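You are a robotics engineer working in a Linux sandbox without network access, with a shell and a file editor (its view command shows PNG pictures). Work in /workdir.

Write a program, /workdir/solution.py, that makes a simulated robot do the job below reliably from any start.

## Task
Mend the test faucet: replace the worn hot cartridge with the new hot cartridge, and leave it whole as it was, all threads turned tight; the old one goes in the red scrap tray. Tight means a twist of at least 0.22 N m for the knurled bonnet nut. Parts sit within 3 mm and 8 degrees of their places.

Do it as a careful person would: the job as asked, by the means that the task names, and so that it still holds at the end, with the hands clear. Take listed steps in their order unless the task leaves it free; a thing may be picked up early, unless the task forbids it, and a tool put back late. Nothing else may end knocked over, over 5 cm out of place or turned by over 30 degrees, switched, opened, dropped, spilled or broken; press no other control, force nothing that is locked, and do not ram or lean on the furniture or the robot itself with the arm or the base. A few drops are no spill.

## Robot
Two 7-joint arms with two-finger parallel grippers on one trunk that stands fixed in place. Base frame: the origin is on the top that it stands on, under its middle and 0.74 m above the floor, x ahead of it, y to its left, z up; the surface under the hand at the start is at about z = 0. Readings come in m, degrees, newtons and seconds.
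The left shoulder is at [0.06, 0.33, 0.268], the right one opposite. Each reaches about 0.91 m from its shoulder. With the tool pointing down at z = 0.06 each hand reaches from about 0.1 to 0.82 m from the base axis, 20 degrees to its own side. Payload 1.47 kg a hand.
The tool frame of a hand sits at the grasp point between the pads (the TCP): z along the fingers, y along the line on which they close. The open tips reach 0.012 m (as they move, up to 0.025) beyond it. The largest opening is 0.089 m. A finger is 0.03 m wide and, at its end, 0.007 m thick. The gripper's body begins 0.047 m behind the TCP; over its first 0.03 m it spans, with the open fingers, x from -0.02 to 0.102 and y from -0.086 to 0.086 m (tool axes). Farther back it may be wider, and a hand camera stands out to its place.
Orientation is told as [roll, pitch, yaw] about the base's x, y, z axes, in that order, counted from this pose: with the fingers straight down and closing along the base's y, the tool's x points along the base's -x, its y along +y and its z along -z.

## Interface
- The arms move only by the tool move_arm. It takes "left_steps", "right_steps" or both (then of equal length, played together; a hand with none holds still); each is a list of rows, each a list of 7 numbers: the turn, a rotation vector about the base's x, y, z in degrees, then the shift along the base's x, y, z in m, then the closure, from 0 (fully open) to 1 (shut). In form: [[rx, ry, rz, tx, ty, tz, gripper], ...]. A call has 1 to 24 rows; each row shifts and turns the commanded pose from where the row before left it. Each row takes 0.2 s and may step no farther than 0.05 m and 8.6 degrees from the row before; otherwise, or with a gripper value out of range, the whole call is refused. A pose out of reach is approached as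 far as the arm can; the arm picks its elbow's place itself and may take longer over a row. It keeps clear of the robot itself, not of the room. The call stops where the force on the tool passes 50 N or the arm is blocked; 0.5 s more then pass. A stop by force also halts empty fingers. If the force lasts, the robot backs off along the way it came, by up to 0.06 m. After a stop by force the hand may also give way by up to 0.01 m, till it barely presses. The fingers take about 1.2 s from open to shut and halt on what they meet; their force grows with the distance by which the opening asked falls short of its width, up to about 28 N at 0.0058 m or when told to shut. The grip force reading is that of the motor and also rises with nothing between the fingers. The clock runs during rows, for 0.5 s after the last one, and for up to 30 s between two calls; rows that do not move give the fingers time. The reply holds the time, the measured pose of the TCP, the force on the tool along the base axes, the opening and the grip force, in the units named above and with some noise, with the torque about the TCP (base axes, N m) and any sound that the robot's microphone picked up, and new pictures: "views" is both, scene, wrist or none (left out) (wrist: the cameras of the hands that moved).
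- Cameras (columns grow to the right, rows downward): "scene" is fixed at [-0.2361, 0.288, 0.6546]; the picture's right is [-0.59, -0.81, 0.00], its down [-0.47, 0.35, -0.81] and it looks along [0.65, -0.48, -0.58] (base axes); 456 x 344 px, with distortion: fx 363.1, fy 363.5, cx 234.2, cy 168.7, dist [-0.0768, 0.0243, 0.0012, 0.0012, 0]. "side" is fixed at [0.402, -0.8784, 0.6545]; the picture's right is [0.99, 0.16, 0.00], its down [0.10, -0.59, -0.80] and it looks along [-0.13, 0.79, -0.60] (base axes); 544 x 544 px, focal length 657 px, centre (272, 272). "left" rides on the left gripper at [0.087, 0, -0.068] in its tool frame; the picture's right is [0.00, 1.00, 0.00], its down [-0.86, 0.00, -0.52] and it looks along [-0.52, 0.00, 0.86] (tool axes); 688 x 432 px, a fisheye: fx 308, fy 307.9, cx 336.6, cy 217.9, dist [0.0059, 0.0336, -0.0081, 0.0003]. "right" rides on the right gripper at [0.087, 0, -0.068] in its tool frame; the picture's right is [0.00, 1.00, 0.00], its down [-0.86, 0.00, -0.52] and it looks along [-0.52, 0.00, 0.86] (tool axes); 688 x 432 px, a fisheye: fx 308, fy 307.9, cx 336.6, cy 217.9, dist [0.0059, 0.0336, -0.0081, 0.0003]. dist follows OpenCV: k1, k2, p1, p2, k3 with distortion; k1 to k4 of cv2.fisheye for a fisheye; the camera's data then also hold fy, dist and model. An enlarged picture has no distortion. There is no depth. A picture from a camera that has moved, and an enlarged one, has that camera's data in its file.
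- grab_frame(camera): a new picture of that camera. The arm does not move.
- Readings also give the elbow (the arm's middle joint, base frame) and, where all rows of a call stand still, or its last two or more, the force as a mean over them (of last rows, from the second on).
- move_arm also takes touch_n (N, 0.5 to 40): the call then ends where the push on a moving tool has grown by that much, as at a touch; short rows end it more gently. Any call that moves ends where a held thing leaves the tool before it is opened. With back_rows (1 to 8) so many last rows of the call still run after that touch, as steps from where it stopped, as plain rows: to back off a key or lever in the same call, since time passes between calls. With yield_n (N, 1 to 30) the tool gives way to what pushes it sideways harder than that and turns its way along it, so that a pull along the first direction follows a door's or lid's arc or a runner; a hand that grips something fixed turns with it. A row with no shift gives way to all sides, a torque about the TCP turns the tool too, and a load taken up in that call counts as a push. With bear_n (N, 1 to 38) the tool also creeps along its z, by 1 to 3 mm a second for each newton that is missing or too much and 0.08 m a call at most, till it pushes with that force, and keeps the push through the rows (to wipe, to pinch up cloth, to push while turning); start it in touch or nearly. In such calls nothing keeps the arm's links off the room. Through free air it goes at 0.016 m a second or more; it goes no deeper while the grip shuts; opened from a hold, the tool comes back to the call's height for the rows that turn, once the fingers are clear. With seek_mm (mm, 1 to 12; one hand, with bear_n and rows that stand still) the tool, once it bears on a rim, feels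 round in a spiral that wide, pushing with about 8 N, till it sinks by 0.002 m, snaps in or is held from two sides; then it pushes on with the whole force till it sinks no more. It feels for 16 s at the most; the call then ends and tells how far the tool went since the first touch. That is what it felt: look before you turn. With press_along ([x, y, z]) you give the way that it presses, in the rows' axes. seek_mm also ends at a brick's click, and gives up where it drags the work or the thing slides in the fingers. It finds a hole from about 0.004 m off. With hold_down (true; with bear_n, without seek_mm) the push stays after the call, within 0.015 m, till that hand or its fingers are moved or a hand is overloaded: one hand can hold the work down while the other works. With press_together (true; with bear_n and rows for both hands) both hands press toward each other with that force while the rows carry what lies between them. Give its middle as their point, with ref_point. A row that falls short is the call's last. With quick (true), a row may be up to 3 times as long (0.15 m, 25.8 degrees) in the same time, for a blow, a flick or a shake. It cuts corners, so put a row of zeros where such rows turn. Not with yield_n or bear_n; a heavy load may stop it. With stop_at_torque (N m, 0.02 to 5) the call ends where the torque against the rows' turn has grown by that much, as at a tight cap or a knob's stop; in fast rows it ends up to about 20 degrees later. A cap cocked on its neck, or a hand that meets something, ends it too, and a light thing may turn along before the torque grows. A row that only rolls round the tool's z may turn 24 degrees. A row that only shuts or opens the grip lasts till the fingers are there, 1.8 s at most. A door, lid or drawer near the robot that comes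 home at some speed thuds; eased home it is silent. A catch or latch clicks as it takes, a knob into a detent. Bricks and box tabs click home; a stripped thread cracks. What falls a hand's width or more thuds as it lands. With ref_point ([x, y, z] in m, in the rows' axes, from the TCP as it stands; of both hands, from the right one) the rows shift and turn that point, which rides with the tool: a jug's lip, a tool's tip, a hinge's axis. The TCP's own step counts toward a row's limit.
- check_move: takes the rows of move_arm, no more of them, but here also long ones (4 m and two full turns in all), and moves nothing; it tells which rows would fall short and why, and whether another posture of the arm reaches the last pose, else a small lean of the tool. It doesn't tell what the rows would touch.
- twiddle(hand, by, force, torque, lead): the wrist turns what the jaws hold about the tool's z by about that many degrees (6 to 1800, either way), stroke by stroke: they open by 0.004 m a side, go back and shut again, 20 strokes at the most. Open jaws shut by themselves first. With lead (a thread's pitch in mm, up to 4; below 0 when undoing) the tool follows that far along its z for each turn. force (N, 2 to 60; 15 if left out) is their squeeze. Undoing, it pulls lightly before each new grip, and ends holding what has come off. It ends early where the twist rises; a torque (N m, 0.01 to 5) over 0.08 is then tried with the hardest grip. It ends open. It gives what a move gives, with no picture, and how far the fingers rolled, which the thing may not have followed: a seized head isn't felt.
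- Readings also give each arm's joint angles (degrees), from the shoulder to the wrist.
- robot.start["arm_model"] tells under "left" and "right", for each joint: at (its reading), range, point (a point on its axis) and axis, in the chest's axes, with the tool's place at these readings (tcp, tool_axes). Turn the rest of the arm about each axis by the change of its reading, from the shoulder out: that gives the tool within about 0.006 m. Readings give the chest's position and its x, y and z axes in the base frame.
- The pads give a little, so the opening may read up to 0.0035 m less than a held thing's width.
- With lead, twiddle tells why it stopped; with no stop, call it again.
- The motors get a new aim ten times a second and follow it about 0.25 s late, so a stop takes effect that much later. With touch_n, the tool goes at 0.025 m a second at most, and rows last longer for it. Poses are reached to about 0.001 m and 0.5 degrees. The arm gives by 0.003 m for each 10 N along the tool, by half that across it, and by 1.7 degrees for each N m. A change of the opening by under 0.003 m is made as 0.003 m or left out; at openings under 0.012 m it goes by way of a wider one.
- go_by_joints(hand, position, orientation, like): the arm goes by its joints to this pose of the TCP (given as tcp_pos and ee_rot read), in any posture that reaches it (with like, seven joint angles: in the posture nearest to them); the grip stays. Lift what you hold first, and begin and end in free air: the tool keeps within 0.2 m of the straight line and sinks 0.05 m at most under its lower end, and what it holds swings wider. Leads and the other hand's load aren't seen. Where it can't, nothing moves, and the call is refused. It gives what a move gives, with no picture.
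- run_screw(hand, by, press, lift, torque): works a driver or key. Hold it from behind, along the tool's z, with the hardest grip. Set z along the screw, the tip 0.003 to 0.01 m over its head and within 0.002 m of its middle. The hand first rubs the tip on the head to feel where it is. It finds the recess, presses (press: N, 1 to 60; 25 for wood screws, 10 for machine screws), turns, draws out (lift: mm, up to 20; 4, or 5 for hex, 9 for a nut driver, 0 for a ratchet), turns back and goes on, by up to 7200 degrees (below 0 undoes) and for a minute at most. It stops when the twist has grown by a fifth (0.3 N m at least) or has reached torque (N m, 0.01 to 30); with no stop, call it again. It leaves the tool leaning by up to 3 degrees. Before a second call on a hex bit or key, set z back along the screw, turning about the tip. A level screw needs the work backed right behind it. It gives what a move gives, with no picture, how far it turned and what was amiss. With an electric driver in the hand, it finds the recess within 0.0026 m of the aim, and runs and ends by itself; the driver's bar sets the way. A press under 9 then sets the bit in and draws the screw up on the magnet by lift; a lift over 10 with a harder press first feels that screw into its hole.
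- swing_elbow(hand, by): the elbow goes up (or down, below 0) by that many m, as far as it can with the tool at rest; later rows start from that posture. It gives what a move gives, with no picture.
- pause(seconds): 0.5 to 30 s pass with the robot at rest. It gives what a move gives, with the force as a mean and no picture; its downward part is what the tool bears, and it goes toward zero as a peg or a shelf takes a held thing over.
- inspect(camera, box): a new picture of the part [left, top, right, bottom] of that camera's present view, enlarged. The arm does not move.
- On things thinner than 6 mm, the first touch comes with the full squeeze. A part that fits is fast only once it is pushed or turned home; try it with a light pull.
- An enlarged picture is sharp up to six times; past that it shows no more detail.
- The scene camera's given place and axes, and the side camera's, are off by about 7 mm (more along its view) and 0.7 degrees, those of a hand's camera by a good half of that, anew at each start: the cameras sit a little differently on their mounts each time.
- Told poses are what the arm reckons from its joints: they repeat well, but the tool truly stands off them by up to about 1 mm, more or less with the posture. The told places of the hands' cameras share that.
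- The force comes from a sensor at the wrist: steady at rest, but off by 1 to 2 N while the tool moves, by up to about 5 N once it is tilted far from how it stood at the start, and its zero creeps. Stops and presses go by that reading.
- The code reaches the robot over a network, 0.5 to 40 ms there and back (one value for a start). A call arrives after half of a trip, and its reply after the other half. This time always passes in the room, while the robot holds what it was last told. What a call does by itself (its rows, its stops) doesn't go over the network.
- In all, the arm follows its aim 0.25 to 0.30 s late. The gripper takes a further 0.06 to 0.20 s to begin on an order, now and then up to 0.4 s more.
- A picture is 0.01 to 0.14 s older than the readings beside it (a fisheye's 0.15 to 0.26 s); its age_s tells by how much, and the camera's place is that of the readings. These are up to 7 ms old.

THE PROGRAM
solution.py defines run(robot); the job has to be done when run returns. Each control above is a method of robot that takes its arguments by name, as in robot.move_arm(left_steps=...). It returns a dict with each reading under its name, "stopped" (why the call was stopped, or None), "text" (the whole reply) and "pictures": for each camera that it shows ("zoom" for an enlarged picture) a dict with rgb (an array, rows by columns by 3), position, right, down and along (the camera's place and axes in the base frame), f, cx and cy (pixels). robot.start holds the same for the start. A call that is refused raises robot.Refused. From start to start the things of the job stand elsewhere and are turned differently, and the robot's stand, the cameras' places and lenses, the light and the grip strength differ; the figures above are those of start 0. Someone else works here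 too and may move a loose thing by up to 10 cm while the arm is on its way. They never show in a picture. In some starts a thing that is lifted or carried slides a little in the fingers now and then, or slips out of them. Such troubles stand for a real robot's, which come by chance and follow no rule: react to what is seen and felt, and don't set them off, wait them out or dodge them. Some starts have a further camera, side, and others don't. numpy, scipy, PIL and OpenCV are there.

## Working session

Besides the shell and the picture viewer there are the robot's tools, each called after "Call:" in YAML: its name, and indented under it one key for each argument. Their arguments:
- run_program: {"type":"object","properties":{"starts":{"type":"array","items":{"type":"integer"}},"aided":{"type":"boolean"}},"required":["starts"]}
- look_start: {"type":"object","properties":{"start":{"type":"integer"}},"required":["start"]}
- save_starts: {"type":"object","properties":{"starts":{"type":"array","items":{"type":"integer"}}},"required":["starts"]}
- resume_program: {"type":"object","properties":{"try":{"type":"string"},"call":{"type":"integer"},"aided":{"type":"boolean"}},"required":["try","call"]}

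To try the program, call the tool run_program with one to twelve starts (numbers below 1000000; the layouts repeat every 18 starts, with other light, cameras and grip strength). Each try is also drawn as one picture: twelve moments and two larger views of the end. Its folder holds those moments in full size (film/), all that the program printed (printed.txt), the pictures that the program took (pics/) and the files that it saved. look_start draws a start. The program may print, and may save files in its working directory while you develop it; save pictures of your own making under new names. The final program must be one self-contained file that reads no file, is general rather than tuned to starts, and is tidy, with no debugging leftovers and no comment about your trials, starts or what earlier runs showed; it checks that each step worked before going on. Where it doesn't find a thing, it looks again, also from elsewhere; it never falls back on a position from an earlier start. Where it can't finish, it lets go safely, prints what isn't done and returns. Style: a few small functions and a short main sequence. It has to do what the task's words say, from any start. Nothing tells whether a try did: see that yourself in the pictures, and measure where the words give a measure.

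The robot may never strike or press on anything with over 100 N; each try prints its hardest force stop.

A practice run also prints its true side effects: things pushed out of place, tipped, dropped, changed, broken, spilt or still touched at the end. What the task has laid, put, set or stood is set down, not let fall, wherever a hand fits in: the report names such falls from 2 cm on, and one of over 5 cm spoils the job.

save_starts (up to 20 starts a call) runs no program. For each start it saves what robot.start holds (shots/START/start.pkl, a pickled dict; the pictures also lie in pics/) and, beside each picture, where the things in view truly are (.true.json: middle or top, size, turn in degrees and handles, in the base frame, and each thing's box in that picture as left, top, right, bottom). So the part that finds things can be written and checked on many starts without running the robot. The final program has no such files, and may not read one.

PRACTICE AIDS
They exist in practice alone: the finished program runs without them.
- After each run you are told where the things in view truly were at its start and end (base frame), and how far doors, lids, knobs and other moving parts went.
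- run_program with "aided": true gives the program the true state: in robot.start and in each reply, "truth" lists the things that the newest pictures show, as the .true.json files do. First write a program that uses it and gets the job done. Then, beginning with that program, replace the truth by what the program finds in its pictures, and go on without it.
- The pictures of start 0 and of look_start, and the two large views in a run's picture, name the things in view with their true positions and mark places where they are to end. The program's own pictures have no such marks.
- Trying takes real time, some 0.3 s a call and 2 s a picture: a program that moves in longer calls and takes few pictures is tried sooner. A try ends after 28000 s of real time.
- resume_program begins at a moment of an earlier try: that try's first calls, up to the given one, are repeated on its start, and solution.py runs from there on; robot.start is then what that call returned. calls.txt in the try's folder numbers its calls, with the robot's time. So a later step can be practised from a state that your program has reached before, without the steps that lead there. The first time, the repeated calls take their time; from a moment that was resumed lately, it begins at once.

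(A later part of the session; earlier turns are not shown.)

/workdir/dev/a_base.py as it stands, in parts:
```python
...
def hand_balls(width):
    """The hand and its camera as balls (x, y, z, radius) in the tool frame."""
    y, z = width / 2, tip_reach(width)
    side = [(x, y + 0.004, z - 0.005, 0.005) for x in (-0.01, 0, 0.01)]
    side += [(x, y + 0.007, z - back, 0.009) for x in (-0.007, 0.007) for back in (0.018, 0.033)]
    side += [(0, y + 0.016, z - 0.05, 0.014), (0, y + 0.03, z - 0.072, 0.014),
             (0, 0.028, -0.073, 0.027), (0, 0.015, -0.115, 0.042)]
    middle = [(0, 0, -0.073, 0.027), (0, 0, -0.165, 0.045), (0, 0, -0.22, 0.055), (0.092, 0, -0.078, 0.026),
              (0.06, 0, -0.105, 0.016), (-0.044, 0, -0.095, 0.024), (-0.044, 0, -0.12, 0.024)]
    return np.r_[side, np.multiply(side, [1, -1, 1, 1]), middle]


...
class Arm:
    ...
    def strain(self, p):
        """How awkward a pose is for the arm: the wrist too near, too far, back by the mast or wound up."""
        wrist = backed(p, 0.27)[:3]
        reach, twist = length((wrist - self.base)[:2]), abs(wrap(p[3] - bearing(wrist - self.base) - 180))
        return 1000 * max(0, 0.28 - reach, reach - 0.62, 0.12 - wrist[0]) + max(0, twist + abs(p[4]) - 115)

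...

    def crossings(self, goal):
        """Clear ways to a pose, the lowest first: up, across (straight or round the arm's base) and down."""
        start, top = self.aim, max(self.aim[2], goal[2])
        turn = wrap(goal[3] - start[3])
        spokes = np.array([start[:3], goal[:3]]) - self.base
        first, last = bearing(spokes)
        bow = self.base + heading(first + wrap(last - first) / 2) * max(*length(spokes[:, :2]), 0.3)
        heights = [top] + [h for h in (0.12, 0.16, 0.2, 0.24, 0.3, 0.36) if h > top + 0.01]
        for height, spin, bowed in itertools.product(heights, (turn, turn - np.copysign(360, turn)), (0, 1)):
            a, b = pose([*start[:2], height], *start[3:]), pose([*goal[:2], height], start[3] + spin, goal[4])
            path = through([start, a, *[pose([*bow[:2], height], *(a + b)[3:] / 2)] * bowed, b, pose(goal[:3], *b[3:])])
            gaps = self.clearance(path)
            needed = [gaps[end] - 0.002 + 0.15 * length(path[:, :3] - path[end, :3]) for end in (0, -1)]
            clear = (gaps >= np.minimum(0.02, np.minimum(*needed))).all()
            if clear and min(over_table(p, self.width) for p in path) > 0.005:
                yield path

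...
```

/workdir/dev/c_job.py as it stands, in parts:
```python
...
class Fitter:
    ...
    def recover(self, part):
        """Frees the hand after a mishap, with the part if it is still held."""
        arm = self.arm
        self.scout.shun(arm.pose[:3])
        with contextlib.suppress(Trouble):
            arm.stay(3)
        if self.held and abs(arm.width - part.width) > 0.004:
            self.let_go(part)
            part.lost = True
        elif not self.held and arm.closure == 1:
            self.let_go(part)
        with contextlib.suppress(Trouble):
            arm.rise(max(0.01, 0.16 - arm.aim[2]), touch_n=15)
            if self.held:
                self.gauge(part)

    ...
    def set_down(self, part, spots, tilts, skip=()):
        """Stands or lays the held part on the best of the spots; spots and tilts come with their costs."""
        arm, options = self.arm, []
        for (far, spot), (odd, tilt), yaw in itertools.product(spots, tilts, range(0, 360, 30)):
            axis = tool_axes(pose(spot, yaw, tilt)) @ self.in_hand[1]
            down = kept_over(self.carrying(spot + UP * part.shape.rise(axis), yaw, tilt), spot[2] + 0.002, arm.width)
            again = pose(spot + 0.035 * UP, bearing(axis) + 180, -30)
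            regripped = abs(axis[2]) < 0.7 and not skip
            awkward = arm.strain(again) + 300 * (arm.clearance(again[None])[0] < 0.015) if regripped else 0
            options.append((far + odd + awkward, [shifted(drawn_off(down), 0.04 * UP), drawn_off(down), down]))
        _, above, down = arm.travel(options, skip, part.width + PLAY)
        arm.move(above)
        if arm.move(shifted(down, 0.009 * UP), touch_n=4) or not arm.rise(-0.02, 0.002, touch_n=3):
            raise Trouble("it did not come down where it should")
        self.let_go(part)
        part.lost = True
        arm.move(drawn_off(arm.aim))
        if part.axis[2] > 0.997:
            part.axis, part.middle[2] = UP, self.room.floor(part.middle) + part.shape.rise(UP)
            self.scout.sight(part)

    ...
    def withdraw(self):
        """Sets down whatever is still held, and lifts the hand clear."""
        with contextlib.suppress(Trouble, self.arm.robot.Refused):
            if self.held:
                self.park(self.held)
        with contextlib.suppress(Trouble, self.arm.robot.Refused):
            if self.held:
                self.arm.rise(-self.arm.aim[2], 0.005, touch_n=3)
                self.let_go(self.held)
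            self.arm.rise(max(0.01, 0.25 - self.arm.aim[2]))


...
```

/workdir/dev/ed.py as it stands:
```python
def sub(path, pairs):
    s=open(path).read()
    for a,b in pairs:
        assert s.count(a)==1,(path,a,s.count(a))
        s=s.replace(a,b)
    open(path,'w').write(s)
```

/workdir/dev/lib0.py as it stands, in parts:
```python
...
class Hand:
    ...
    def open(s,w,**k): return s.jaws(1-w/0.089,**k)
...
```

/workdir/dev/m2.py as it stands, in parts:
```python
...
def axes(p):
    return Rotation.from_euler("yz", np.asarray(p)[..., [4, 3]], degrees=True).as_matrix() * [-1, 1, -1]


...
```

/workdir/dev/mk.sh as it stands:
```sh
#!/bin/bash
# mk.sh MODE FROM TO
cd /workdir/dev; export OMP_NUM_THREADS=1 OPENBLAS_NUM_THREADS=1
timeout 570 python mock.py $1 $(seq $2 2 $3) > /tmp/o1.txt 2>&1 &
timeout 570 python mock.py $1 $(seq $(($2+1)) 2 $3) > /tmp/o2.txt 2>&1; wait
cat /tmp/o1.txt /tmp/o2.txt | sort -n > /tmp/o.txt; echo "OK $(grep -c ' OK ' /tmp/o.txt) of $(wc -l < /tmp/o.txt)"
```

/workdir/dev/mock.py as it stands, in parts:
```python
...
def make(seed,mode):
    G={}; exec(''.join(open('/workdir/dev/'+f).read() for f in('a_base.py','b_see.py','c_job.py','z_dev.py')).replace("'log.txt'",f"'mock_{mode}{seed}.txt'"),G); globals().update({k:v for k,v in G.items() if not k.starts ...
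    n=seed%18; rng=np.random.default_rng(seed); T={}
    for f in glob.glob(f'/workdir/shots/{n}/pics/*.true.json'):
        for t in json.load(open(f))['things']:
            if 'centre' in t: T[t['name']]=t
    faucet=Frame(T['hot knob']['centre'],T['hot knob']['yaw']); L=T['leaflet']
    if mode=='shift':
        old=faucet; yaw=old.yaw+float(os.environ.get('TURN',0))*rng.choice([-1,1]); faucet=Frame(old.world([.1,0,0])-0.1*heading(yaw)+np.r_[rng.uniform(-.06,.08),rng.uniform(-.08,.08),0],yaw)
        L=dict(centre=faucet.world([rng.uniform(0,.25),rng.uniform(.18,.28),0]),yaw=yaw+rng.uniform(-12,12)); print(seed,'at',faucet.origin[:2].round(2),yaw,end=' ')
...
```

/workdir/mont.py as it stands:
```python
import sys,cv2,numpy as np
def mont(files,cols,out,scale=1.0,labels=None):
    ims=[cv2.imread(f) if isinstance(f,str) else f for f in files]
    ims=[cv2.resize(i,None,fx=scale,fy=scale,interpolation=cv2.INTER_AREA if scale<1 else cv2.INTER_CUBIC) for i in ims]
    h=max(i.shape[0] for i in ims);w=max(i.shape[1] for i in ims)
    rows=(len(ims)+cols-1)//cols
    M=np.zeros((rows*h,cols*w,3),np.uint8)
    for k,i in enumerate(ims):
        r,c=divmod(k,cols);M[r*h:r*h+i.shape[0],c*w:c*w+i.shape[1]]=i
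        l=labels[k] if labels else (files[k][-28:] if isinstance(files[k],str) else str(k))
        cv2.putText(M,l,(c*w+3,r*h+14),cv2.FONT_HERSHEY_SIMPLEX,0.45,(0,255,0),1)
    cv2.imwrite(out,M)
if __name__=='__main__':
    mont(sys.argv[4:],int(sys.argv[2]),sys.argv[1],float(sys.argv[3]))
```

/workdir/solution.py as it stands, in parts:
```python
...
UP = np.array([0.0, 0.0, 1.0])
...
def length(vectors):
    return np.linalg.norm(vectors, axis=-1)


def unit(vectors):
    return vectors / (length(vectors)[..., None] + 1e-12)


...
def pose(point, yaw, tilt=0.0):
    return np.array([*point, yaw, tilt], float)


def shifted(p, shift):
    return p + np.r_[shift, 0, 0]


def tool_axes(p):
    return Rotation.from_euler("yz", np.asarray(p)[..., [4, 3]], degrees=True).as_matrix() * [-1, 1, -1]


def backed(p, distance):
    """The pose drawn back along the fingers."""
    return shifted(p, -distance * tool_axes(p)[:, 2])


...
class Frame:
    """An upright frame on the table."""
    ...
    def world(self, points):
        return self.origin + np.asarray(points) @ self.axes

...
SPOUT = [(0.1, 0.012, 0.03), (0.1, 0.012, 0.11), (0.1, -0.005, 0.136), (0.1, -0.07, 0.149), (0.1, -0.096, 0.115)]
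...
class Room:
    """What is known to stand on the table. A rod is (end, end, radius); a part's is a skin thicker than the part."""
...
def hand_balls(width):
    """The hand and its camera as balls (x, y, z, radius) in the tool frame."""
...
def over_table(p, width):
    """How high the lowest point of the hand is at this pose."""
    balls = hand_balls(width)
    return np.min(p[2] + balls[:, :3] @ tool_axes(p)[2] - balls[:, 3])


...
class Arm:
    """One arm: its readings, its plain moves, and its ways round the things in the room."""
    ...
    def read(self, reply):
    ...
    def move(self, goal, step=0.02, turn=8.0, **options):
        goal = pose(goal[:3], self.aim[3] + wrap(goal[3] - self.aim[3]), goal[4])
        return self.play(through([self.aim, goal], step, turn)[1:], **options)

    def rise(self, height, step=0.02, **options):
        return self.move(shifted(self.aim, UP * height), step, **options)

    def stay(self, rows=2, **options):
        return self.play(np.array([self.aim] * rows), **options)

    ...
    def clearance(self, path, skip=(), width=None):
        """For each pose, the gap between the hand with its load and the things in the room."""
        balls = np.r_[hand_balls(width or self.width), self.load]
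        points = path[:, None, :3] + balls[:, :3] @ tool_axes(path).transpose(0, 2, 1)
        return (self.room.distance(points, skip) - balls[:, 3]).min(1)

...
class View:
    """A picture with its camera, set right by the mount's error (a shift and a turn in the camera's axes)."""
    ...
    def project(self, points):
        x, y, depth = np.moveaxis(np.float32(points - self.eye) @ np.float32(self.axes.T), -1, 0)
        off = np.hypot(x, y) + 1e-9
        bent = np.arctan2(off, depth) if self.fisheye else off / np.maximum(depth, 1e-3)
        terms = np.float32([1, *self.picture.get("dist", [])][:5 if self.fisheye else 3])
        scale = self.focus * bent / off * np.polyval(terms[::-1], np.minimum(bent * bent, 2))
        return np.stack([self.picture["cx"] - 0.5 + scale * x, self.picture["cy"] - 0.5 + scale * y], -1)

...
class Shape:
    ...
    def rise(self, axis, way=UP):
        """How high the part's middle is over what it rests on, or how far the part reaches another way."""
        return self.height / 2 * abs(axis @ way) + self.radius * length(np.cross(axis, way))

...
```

View /tmp/m.png

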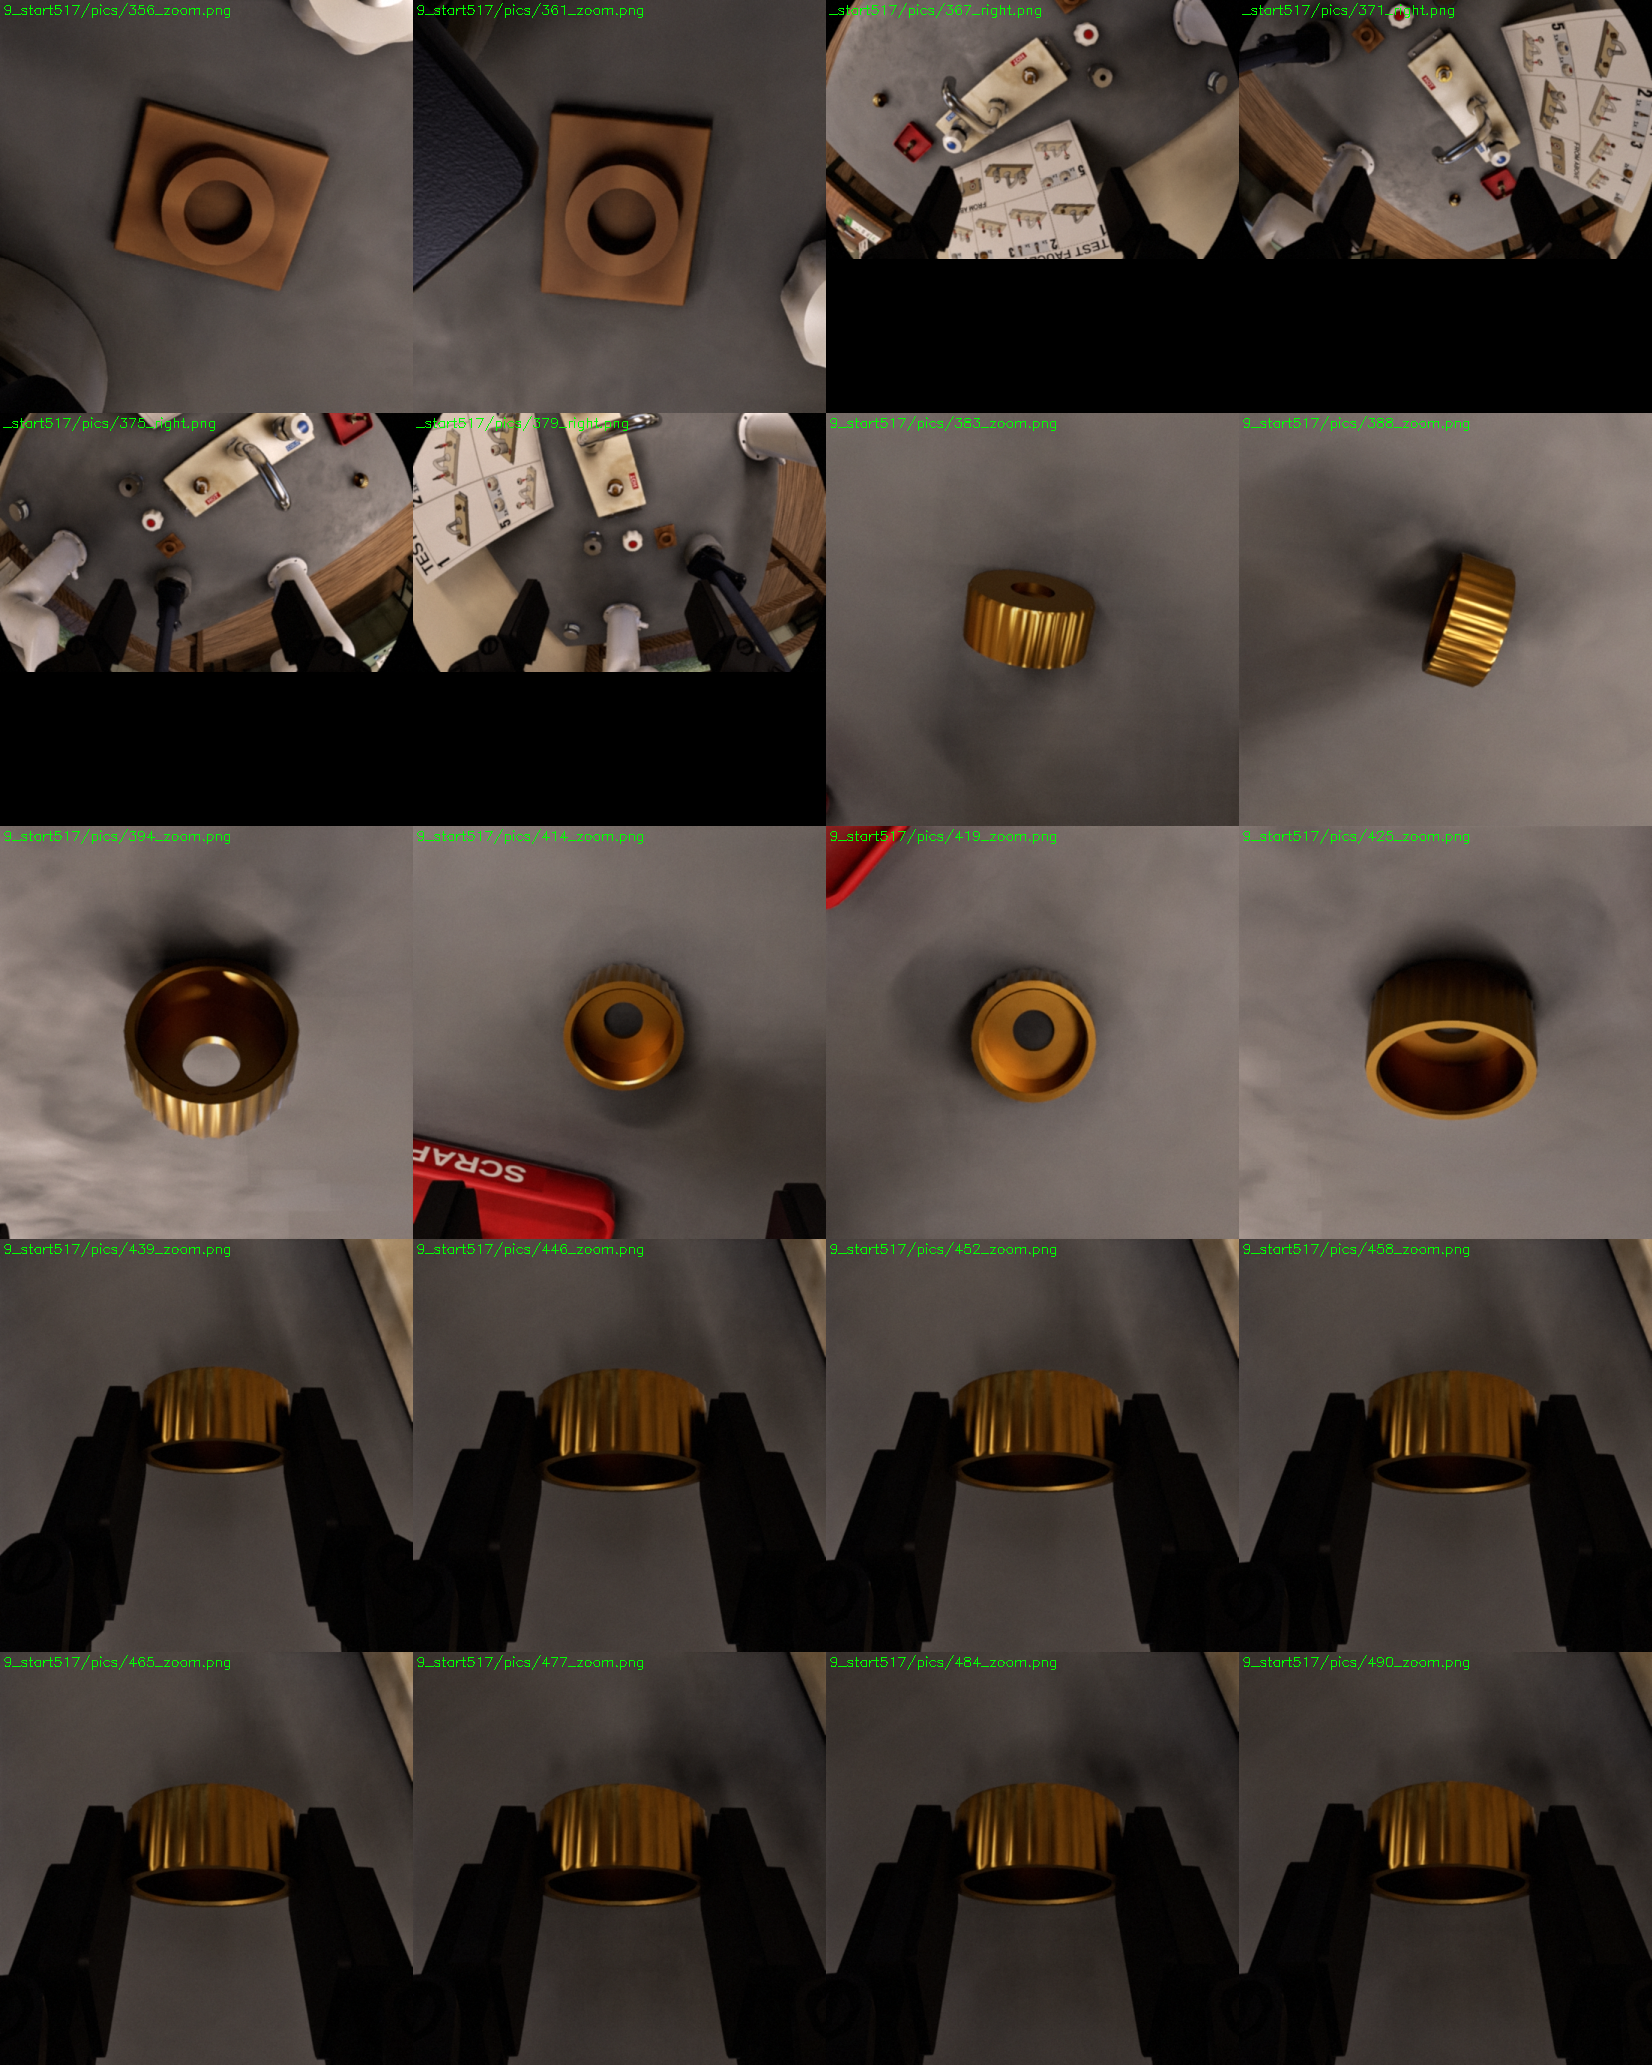

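```bash
cd /workdir; cat > /tmp/probe.py <<'E'


def run(robot):
    np.set_printoptions(precision=4,suppress=True,linewidth=200)
    room=Room(); room.faucet=Frame([0.283,-0.0425],-45)
    arm=Arm(robot,'right',room)
    print(robot.start['text'][:900])
    def show(tag):
        print(tag,arm.pose,'F',arm.force,'T',arm.torque,'w',arm.width,'j',arm.joints,'gap %.4f'%arm.clearance(arm.pose[None])[0],'table %.4f'%over_table(arm.pose,arm.width))
    show('start'); arm.closure=1
    robot.inspect(camera='scene',box=[130,140,330,320])
    robot.grab_frame(camera='right')
    arm.stay(3); show('stay')
    print(arm.rise(0.16-arm.aim[2],touch_n=15)); show('rise')
    robot.inspect(camera='scene',box=[130,140,330,320])
    robot.grab_frame(camera='left')
E
cat dev/final_038.py /tmp/probe.py > solution.py
```

```text
(no output)
```

Call:
resume_program:
  try: "039_start517"
  call: 389

```text
start 517: the program ran to its end; ended at 582 s after 6 calls; force stops 0; side effects: faucet hot nut is still touched; picture: runs/041_start517/film.png
truly, at the start (base frame, m): hot cartridge middle [0.177, -0.101, 0.028], turned 37.0 degrees; trim sleeve middle [0.283, -0.042, 0.048], turned -45.0 degrees; trim sleeve middle [0.424, -0.184, 0.048], turned -45.0 degrees; hot knob middle [0.283, -0.042, 0.092], turned -45.0 degrees; cold knob middle [0.424, -0.184, 0.092], turned -45.0 degrees; red scrap tray top [0.509, -0.353, 0.004], turned -45.0 degrees; leaflet middle [0.583, -0.051, 0.133], turned -55.0 degrees
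truly, at the end (base frame, m): hot cartridge middle [0.283, -0.043, 0.062], turned 135.0 degrees; trim sleeve middle [0.264, 0.107, 0.018], turned -60.0 degrees; cold cartridge middle [0.424, -0.184, 0.062], turned -45.0 degrees; trim sleeve middle [0.424, -0.184, 0.048], turned -45.0 degrees; knurled bonnet nut middle [0.243, -0.181, 0.062], turned 26.0 degrees; hot knob middle [0.184, 0.058, 0.016], turned -60.0 degrees; knurled bonnet nut middle [0.424, -0.184, 0.051], turned -45.0 degrees; cold knob middle [0.424, -0.184, 0.092], turned -45.0 degrees; red scrap tray top [0.509, -0.353, 0.004], turned -45.0 degrees; red scrap tray middle [0.509, -0.353, 0.011], turned -45.0 degrees; leaflet middle [0.583, -0.051, 0.133], turned -55.0 degrees; faucet grease tin middle [0.184, 0.495, 0.02], turned -45.0 degrees
clock: 579.0
left_tcp_pos: [0.3046, 0.4177, 0.4194]
left_ee_rot: [0.1, 0.1, 89.9]
left_wrist_force: [-0.4, 0.2, 0.3]
left_ft_torque: [-0.02, -0.05, -0.01]
left_width: 0.0887
left_grasp_force: 0.0
left_joint angles: [6.3, -40.2, -14.4, 117.9, -9.4, 101.4, -96.8]
left_elbow: [-0.0879, 0.3601, 0.5249]
right_tcp_pos: [0.2522, -0.1943, 0.0536]
right_ee_rot: [0.4, 45.3, -60.1]
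right_wrist_force: [-0.8, -3.5, -0.5]
right_ft_torque: [0.17, -0.05, -0.11]
right_width: 0.0388
right_grasp_force: 27.6
right_joint angles: [33.7, -6.1, -31.4, 163.2, 45.9, 55.7, -154.8]
right_elbow: [0.0859, -0.3452, 0.564]
right joints allow a turn about the tool's z of: [330.0, -20.0]
chest position: [0.0002, -0.0002, 0.268]
chest axes: [[1.0, 0.0, 0.0], [0.0, 1.0, 0.0], [0.0, 0.0, 1.0]]
stopped in row 5 (right hand): the force on the tool changed by as much as was asked; the commanded pose now lies on the row's line,
start [  0.2522  -0.1943   0.0536 -60.3843  45.301 ] F [-0.8 -3.5 -0.5] T [ 0.17 -0.05 -0.11] w 0.0388 j [  33.7   -6.1  -31.4  163.2   45.9   55.7 -154.8] gap 0.0084 table 0.0280
stay [  0.252   -0.1944   0.0539 -60.3711  45.3001] F [ 0.6 -2.3 -2.6] T [ 0.06  0.12 -0.06] w 0.0388 j [  33.6   -6.   -31.4  163.1   45.7   55.9 -154.5] gap 0.0084 table 0.0283
True
rise [  0.2509  -0.1956   0.0772 -60.4428  45.6016] F [-0.7 -6.2 -2.1] T [ 0.17  0.06 -0.18] w 0.0388 j [  31.4  -12.5  -31.   163.6   39.6   58.5 -147.9] gap -0.0028 table 0.0516
```

```bash
cd /workdir; ls runs/041_start517/pics; python mont.py /tmp/m.png 2 1.0 $(ls runs/041_start517/pics/*.png | tail -4)
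```

```text
437_zoom.json
437_zoom.png
438_right.json
438_right.png
441_zoom.json
441_zoom.png
442_left.json
442_left.png
```

View /tmp/m.png

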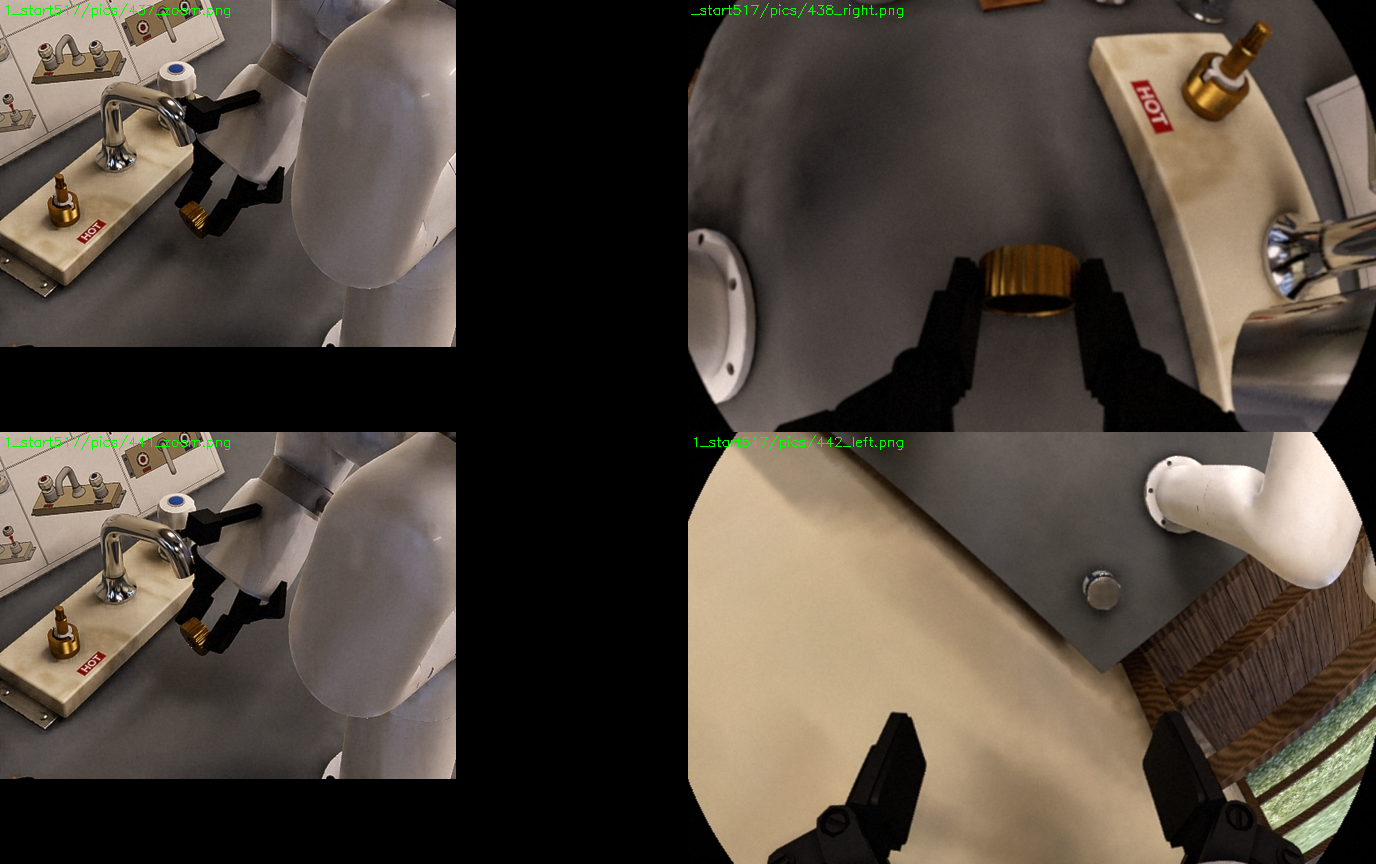

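```bash
cd /workdir; cp dev/final_038.py solution.py; cat dev/rl.py; cat > /tmp/ov.py <<'E'
import json,cv2,numpy as np
exec(open('/workdir/dev/final_038.py').read())
def load(f):
    d=json.load(open(f+'.json')); d['rgb']=cv2.imread(f+'.png')[...,::-1]
    for k in('position','right','down','along'): d[k]=np.array(d[k])
    return d
F=Frame([0.283,-0.0425],-45); out=[]
for f,p in (('437_zoom',[0.2522,-0.1943,0.0536,-60.38,45.3]),('438_right',None),('441_zoom',[0.2509,-0.1956,0.0772,-60.44,45.6])):
    d=load('/workdir/runs/041_start517/pics/'+f)
    if 'f' not in d: print(d.keys())
    v=View(d); S=2 if p else 1.5; im=cv2.resize(d['rgb'][...,::-1],None,fx=S,fy=S,interpolation=cv2.INTER_CUBIC)
    off=0
    if p:
        off=np.array([62.5,174])-v.project(F.world([0,0,0.09])); print('off',off)
    def ball(c,r,col):
        q=v.project(c)+off; cv2.circle(im,tuple(int(x) for x in (q+0.5)*S),int(S*v.focus*r/length(c-v.eye)),col,1)
    for a,b in zip(SPOUT,SPOUT[1:]):
        for t in np.linspace(0,1,4): ball(F.world(np.add(a,t*np.subtract(b,a))),0.013,(0,255,0))
    ball(F.world([0,0,0.09]),0.003,(0,255,255)); ball(F.world([0.2,0,0.0925]),0.023,(0,255,255))
    if p:
        p=np.array(p)
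        for b in hand_balls(0.0388): ball(p[:3]+tool_axes(p)@b[:3],b[3],(0,0,255))
    out.append(im)
H=max(i.shape[0] for i in out)
pad=lambda i,w:np.pad(i,((0,H-i.shape[0]),(0,w-i.shape[1]),(0,0)))
cv2.imwrite('/tmp/m.png',np.hstack([pad(out[0],out[0].shape[1]),pad(out[1],out[1].shape[1])]))
E
python /tmp/ov.py
```

```text
"""Loads the pictures and fits of a full run from its log."""
import sys,re,json,glob,time,collections
import numpy as np
exec(open('/workdir/dev/a_base.py').read()); exec(open('/workdir/dev/b_see.py').read()); exec(open('/workdir/dev/c_job.py').read())
np.set_printoptions(precision=4,suppress=True,linewidth=200)
say=print
sys.path.insert(0,'/workdir')
from mont import mont
def nums(s): return np.array([float(x) for x in re.findall(r'-?\d+\.?\d*(?:e-?\d+)?',s)])
def picture(f):
    d=json.load(open(f[:-4]+'.json')); d={k:np.array(v) if isinstance(v,list) else v for k,v in d.items()}
    d['rgb']=cv2.imread(f)[:,:,::-1].copy(); return d
def draw(v,shape,mid,ax,col=(0,255,0),im=None):
    im=v.picture["rgb"][:,:,::-1].copy() if im is None else im
    p,t,s=shape.outline(mid[None],ax[None],v.eye,1.5)
    for q in v.project(p)[s&v.window(p)]: cv2.circle(im,tuple((q*8).round().astype(int)),8 if not v.fisheye else 0,col,-1,cv2.LINE_AA,3)
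    return im
SH={'knob':KNOB,'trim sleeve':SLEEVE,'bonnet nut':NUT,'worn cartridge':CARTRIDGE,'new cartridge':CARTRIDGE}
def load(run):
    files=sorted(f for f in glob.glob(f'/workdir/runs/{run}/pics/*.png') if '/000_' not in f)
    files.sort(key=lambda f:int(f.split('/')[-1].split('_')[0]))
    out=[];pend=[];mount=None;step='';L=open(f'/workdir/runs/{run}/log.txt').read().split('\n')
    for k,l in enumerate(L):
        if l.startswith('cal '): x=nums(l)[2:]; mount=np.r_[x[:3]/1000,np.radians(x[3:])]
        if l.startswith('room '): x=nums(l); faucet=Frame(x[:2],x[3])
        if l.startswith('STEP'): step=l[5:]
        if l.startswith('PIC'):
            if 'zoom' in l: pend.append(files[int(l.split()[1])-1])
            else: pend=[]
        if l.startswith('FIT'):
            m=re.match(r'FIT (.*) score (\S+) \[(.*?)\] axis \[(.*?)\] mark was (\S+) (.*)',l)
            mid=faucet.world(nums(m[3])/1000); e=nums(m[6])
            out.append(dict(run=run,name=m[1],score=float(m[2]),mid=mid,axis=unit(nums(m[4])),true=mid-e[:3]/1000 if len(e) else None,yaw=e[3] if len(e) else None,files=pend[-2:],mount=mount,faucet=faucet,step=step,
                            kind='gauge' if L[k+1].startswith('GAUGE') else 'examine' if len(pend)>1 else 'sight')); pend=[]
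    return out
def views(d): return [View(picture(f),d['mount']) for f in d['files']]
def runs(pat): return sorted(p.split('/')[-2] for p in glob.glob(f'/workdir/runs/{pat}/log.txt'))
def log(*a): pass
off [ 5.04618835 -4.55230713]
off [ 5.04618835 -4.55230713]
```

View /tmp/m.png

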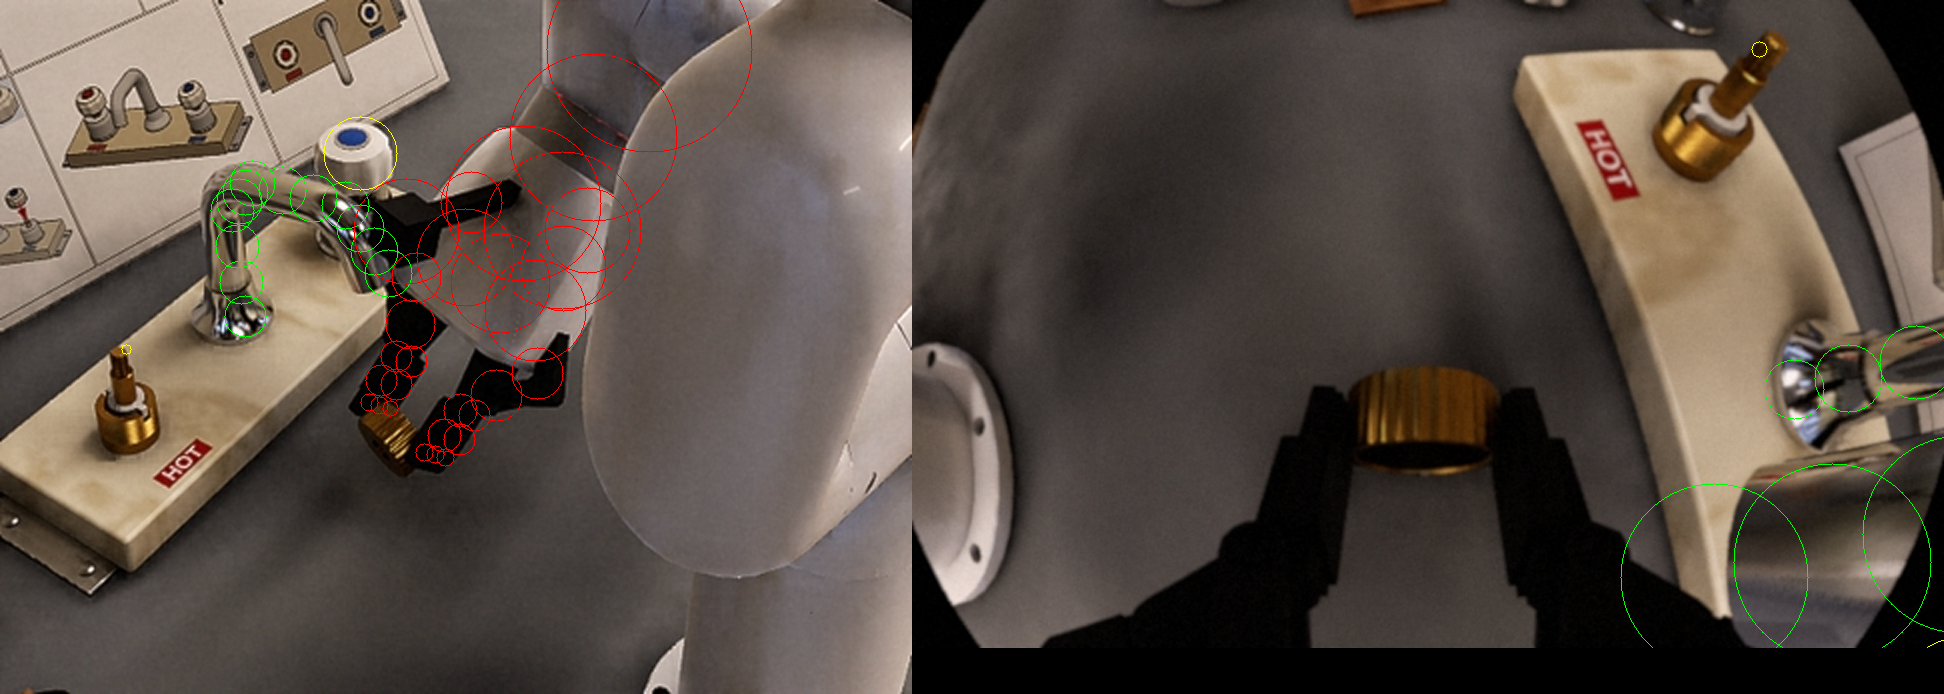

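```bash
cd /workdir; cat > /tmp/probe.py <<'E'


def run(robot):
    np.set_printoptions(precision=4,suppress=True,linewidth=200)
    room=Room(); room.faucet=Frame([0.283,-0.0425],-45)
    arm=Arm(robot,'right',room)
    def show(tag):
        print(tag,arm.pose,'F',arm.force,'T',arm.torque,'gap %.4f'%arm.clearance(arm.pose[None])[0])
    show('start'); arm.closure=1
    d=unit(0.0825*tool_axes(arm.aim)[:,2]-0.006*UP)
    arm.stay(3); show('stay')
    arm.move(shifted(arm.aim,-0.01*d)); arm.stay(3); show('back')
    for k in range(8):
        arm.move(shifted(arm.aim,0.003*d)); arm.stay(3); show('on')
        if length(arm.force)>15: break
    robot.grab_frame(camera='right')
    print(arm.move(backed(arm.aim,0.11),touch_n=15)); arm.stay(3); show('backed')
E
cat dev/final_038.py /tmp/probe.py > solution.py
```

```text
(no output)
```

Call:
resume_program:
  try: "039_start517"
  call: 389

```text
start 517: the program ran to its end; ended at 600 s after 22 calls; force stops 0; side effects: faucet hot nut is still touched; picture: runs/042_start517/film.png
truly, at the start (base frame, m): hot cartridge middle [0.177, -0.101, 0.028], turned 37.0 degrees; trim sleeve middle [0.283, -0.042, 0.048], turned -45.0 degrees; trim sleeve middle [0.424, -0.184, 0.048], turned -45.0 degrees; hot knob middle [0.283, -0.042, 0.092], turned -45.0 degrees; cold knob middle [0.424, -0.184, 0.092], turned -45.0 degrees; red scrap tray top [0.509, -0.353, 0.004], turned -45.0 degrees; leaflet middle [0.583, -0.051, 0.133], turned -55.0 degrees
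truly, at the end (base frame, m): hot cartridge middle [0.283, -0.043, 0.062], turned 135.0 degrees; trim sleeve middle [0.264, 0.107, 0.018], turned -60.0 degrees; trim sleeve middle [0.424, -0.184, 0.048], turned -45.0 degrees; knurled bonnet nut middle [0.24, -0.171, 0.029], turned 26.0 degrees; hot knob middle [0.184, 0.058, 0.016], turned -60.0 degrees; cold knob middle [0.424, -0.184, 0.092], turned -45.0 degrees; worn hot cartridge middle [0.51, -0.352, 0.032], turned -90.0 degrees; red scrap tray top [0.509, -0.353, 0.004], turned -45.0 degrees; red scrap tray middle [0.509, -0.353, 0.011], turned -45.0 degrees; leaflet middle [0.583, -0.051, 0.133], turned -55.0 degrees; faucet grease tin middle [0.184, 0.495, 0.02], turned -45.0 degrees
start [  0.2522  -0.1943   0.0536 -60.3843  45.301 ] F [-0.8 -3.5 -0.5] T [ 0.17 -0.05 -0.11] gap 0.0084
stay [  0.2521  -0.1945   0.0539 -60.3711  45.3001] F [ 1.1 -2.9 -3. ] T [ 0.1   0.15 -0.09] gap 0.0085
back [  0.2561  -0.2003   0.0616 -60.2125  45.1006] F [ 0.8 -0.7  0.1] T [0.   0.03 0.01] gap 0.0136
on [  0.2554  -0.1982   0.0596 -60.2125  45.1006] F [ 0.4 -1.1  0.5] T [ 0.   -0.04 -0.05] gap 0.0120
on [  0.2534  -0.1957   0.0572 -60.2125  45.1006] F [ 0.7 -1.   0.1] T [ 0.03  0.01 -0.01] gap 0.0092
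on [  0.253   -0.1945   0.0552 -60.2125  45.1006] F [ 0.9 -1.1  0. ] T [0.04 0.04 0.01] gap 0.0083
on [  0.2525  -0.1934   0.0525 -60.4712  45.4001] F [ 2.  -4.1 -1.4] T [ 0.17  0.15 -0.14] gap 0.0081
on [  0.2515  -0.1924   0.0506 -60.714   45.5006] F [ 2.7 -6.1 -0.5] T [ 0.31  0.11 -0.27] gap 0.0076
on [  0.2506  -0.1905   0.0485 -60.7429  45.6003] F [ 2.5 -7.1 -1.4] T [ 0.34  0.18 -0.28] gap 0.0064
on [  0.2493  -0.1889   0.0465 -60.8147  45.7006] F [ 2.8 -7.6 -1.2] T [ 0.38  0.21 -0.28] gap 0.0055
on [  0.2474  -0.1859   0.0441 -60.4713  45.5001] F [ 2.1 -5.8 -1.9] T [ 0.29  0.19 -0.21] gap 0.0029
True
backed [  0.2477  -0.1858   0.0442 -60.3287  45.5001] F [ 2.5 -3.6 -4.9] T [ 0.13  0.36 -0.06] gap 0.0028
```

```bash
cd /workdir; cp dev/final_038.py solution.py
```

```text
(no output)
```

```bash
cd /workdir/dev; cp a_base.py old3/a_base_038.py; cp c_job.py old3/c_job_038.py
python - <<'E'
from ed import sub
sub('a_base.py',[
("""    side += [(0, y + 0.016, z - 0.05, 0.014), (0, y + 0.03, z - 0.072, 0.014),
""","""    side += [(x, across, -0.057, 0.012) for x in (-0.009, 0.016) for across in (0.012, 0.036)]
    side += [(0, y + 0.016, z - 0.05, 0.014), (0, y + 0.03, z - 0.072, 0.014),
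"""),
("""    def crossings(self, goal):
""","""    def retreat(self, height):
        \"\"\"Draws the hand off toward this height, straight up or back along the fingers: the roomier way first.\"\"\"
        ways = max(0.01, height - self.aim[2]) * np.array([UP, -self.axes[:, 2]])
        gaps = [self.clearance(np.linspace(self.aim, shifted(self.aim, way), 12)) for way in ways]
        for way in ways[np.argsort(-np.minimum(gaps, 0.02).mean(1).round(3), kind="stable")]:
            if not self.move(shifted(self.aim, way), touch_n=15):
                return

    def crossings(self, goal):
"""),
])
sub('c_job.py',[
("            arm.rise(max(0.01, 0.16 - arm.aim[2]), touch_n=15)\n","            arm.retreat(0.16)\n"),
("            self.arm.rise(max(0.01, 0.25 - self.arm.aim[2]))\n","            self.arm.retreat(0.25)\n"),
("""            regripped = abs(axis[2]) < 0.7 and not skip
            awkward = arm.strain(again) + 300 * (arm.clearance(again[None])[0] < 0.015) if regripped else 0
""","""            regripped = abs(axis[2]) < 0.7 and not skip
            cramped = arm.clearance(np.array([down] + [again] * int(regripped)), skip).min() < 0.015
            awkward = arm.strain(again) * regripped + 300 * cramped
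"""),
])
E
grep -n "def set_down" -A 22 c_job.py; nproc
```

```text
463:    def set_down(self, part, spots, tilts, skip=()):
464-        """Stands or lays the held part on the best of the spots; spots and tilts come with their costs."""
465-        arm, options = self.arm, []
466-        for (far, spot), (odd, tilt), yaw in itertools.product(spots, tilts, range(0, 360, 30)):
467-            axis = tool_axes(pose(spot, yaw, tilt)) @ self.in_hand[1]
468-            down = kept_over(self.carrying(spot + UP * part.shape.rise(axis), yaw, tilt), spot[2] + 0.002, arm.width)
469-            again = pose(spot + 0.035 * UP, bearing(axis) + 180, -30)
470-            regripped = abs(axis[2]) < 0.7 and not skip
471-            cramped = arm.clearance(np.array([down] + [again] * int(regripped)), skip).min() < 0.015
472-            awkward = arm.strain(again) * regripped + 300 * cramped
473-            options.append((far + odd + awkward, [shifted(drawn_off(down), 0.04 * UP), drawn_off(down), down]))
474-        _, above, down = arm.travel(options, skip, part.width + PLAY)
475-        arm.move(above)
476-        if arm.move(shifted(down, 0.009 * UP), touch_n=4) or not arm.rise(-0.02, 0.002, touch_n=3):
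477-            raise Trouble("it did not come down where it should")
478-        self.let_go(part)
479-        part.lost = True
480-        arm.move(drawn_off(arm.aim))
481-        if part.axis[2] > 0.997:
482-            part.axis, part.middle[2] = UP, self.room.floor(part.middle) + part.shape.rise(UP)
483-            self.scout.sight(part)
484-
485-    def park(self, part):
2
```

```bash
cd /workdir/dev; python - <<'E'
from ed import sub
sub('c_job.py',[
("""            regripped = abs(axis[2]) < 0.7 and not skip
            cramped = arm.clearance(np.array([down] + [again] * int(regripped)), skip).min() < 0.015
            awkward = arm.strain(again) * regripped + 300 * cramped
""","""            lying = abs(axis[2]) < 0.7
            cramped = arm.clearance(np.array([down, again] if lying else [down])).min() < 0.015
            awkward = 0 if skip else arm.strain(again) * lying + 300 * cramped
"""),
])
E
time ./mk.sh drop 0 71; grep FAIL /tmp/o.txt | cut -c1-260; cp /tmp/o.txt /tmp/drop_new.txt
```

```text
OK 72 of 72
real	5m22.991s
user	10m12.645s
sys	0m0.660s
```

```bash
cd /workdir/dev; time ./mk.sh hem 0 143; grep FAIL /tmp/o.txt | cut -c1-300; cp /tmp/o.txt /tmp/hem_new.txt
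```

```text
OK 119 of 127
7 FAIL clock 295 cpu 15 carry 1.3 top 0.20 j3 50 j4 168 j7 141 noway 45 | hem worn cartridge at [ 0.16 -0.28] local [ 0.15 -0.11] axis [-1.  -0.1  0. ] | SWWWWW?  stuck. Not done: scrap the worn cartridge, 
8 FAIL clock 407 cpu 27 carry 4.2 top 0.24 j3 63 j4 176 j7 153 noway 24 | hem trim sleeve at [ 0.1  -0.04] local [-0.03 -0.08] axis [-0. -0. -1.] push | ?SWWWWW?  stuck. Not done: fit the trim sleeve, fit t
21 FAIL clock 314 cpu 23 carry 1.6 top 0.24 j3 39 j4 171 j7 165 noway 45 | hem worn cartridge at [ 0.27 -0.16] local [ 0.08 -0.09] axis [-0.4 -0.9  0. ] | SWWWWW?  stuck. Not done: scrap the worn cartridge, 
59 FAIL clock 317 cpu 18 carry 1.2 top 0.20 j3 60 j4 168 j7 150 noway 45 | hem worn cartridge at [ 0.18 -0.32] local [ 0.19 -0.09] axis [-1. -0.  0.] | SWWWWW?  stuck. Not done: scrap the worn cartridge, 
76 FAIL clock 363 cpu 16 carry 3.2 top 0.24 j3 44 j4 174 j7 159 noway 41 | hem bonnet nut at [ 0.25 -0.1 ] local [ 0.11 -0.07] axis [0.4 0.9 0. ] | SWWWWW?  stuck. Not done: fit the bonnet nut, fit th
78 FAIL clock 349 cpu 24 carry 2.4 top 0.24 j3 53 j4 168 j7 162 noway 52 | hem new cartridge at [ 0.3  -0.09] local [ 0.1  -0.02] axis [ 0.8 -0.6  0. ] push | SWWWWW?  stuck. Not done: fit the new cartridge, fit
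96 FAIL clock 282 cpu 26 carry 1.8 top 0.24 j3 37 j4 168 j7 147 noway 52 | hem worn cartridge at [ 0.34 -0.13] local [ 0.15 -0.02] axis [-0.9 -0.4  0. ] push | SWWWWW?  stuck. Not done: scrap the worn cartridge, 
123 FAIL clock 513 cpu 70 carry 0.1 top 0.15 j3 60 j4 174 j7 139 noway 67 | hem knob at [ 0.26 -0.12] local [ 0.04 -0.08] axis [0. 0. 1.] push | S  the knob would not go to its place. Not don
real	9m30.034s
user	18m47.829s
sys	0m0.952s
```

```bash
cd /workdir/dev; mkdir -p /tmp/old; cp old3/a_base_038.py /tmp/old/a_base.py; cp old3/c_job_038.py /tmp/old/c_job.py; cp b_see.py z_dev.py /tmp/old/
sed -i "s#open('/workdir/dev/'+f)#open(os.environ.get('SRC','/workdir/dev/')+f)#" mock.py
export OMP_NUM_THREADS=1 OPENBLAS_NUM_THREADS=1
SRC=/tmp/old/ python mock.py hem 7 8 21 59 > /tmp/o1.txt 2>&1 & SRC=/tmp/old/ python mock.py hem 76 78 96 123 > /tmp/o2.txt 2>&1; wait; cat /tmp/o1.txt /tmp/o2.txt | cut -c1-260
```

```text
7 FAIL clock 302 cpu 14 carry 1.3 top 0.20 j3 50 j4 168 j7 141 noway 45 | hem worn cartridge at [ 0.16 -0.28] local [ 0.15 -0.11] axis [-1.  -0.1  0. ] | SWWWWW?  stuck. Not done: scrap the worn cartridge, 
8 FAIL clock 413 cpu 27 carry 4.2 top 0.24 j3 79 j4 176 j7 153 noway 24 | hem trim sleeve at [ 0.1  -0.04] local [-0.03 -0.08] axis [-0. -0. -1.] push | ?SWWWWW?  stuck. Not done: fit the trim sleeve, fit t
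21 FAIL clock 314 cpu 21 carry 1.6 top 0.24 j3 39 j4 171 j7 165 noway 45 | hem worn cartridge at [ 0.27 -0.16] local [ 0.08 -0.09] axis [-0.4 -0.9  0. ] | SWWWWW?  stuck. Not done: scrap the worn cartridge, 
59 FAIL clock 317 cpu 18 carry 1.2 top 0.20 j3 60 j4 168 j7 150 noway 45 | hem worn cartridge at [ 0.18 -0.32] local [ 0.19 -0.09] axis [-1. -0.  0.] | SWWWWW?  stuck. Not done: scrap the worn cartridge, 
76 FAIL clock 369 cpu 16 carry 3.2 top 0.24 j3 44 j4 174 j7 159 noway 41 | hem bonnet nut at [ 0.25 -0.1 ] local [ 0.11 -0.07] axis [0.4 0.9 0. ] | SWWWWW?  stuck. Not done: fit the bonnet nut, fit th
78 FAIL clock 352 cpu 19 carry 2.4 top 0.24 j3 46 j4 168 j7 147 noway 52 | hem new cartridge at [ 0.3  -0.09] local [ 0.1  -0.02] axis [ 0.8 -0.6  0. ] push | SWWWWW?  stuck. Not done: fit the new cartridge, fit
96 FAIL clock 291 cpu 26 carry 1.8 top 0.24 j3 37 j4 168 j7 147 noway 52 | hem worn cartridge at [ 0.34 -0.13] local [ 0.15 -0.02] axis [-0.9 -0.4  0. ] push | SWWWWW?  stuck. Not done: scrap the worn cartridge, 
123 FAIL clock 513 cpu 62 carry 0.1 top 0.15 j3 60 j4 174 j7 139 noway 67 | hem knob at [ 0.26 -0.12] local [ 0.04 -0.08] axis [0. 0. 1.] push | S  the knob would not go to its place. Not don
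```

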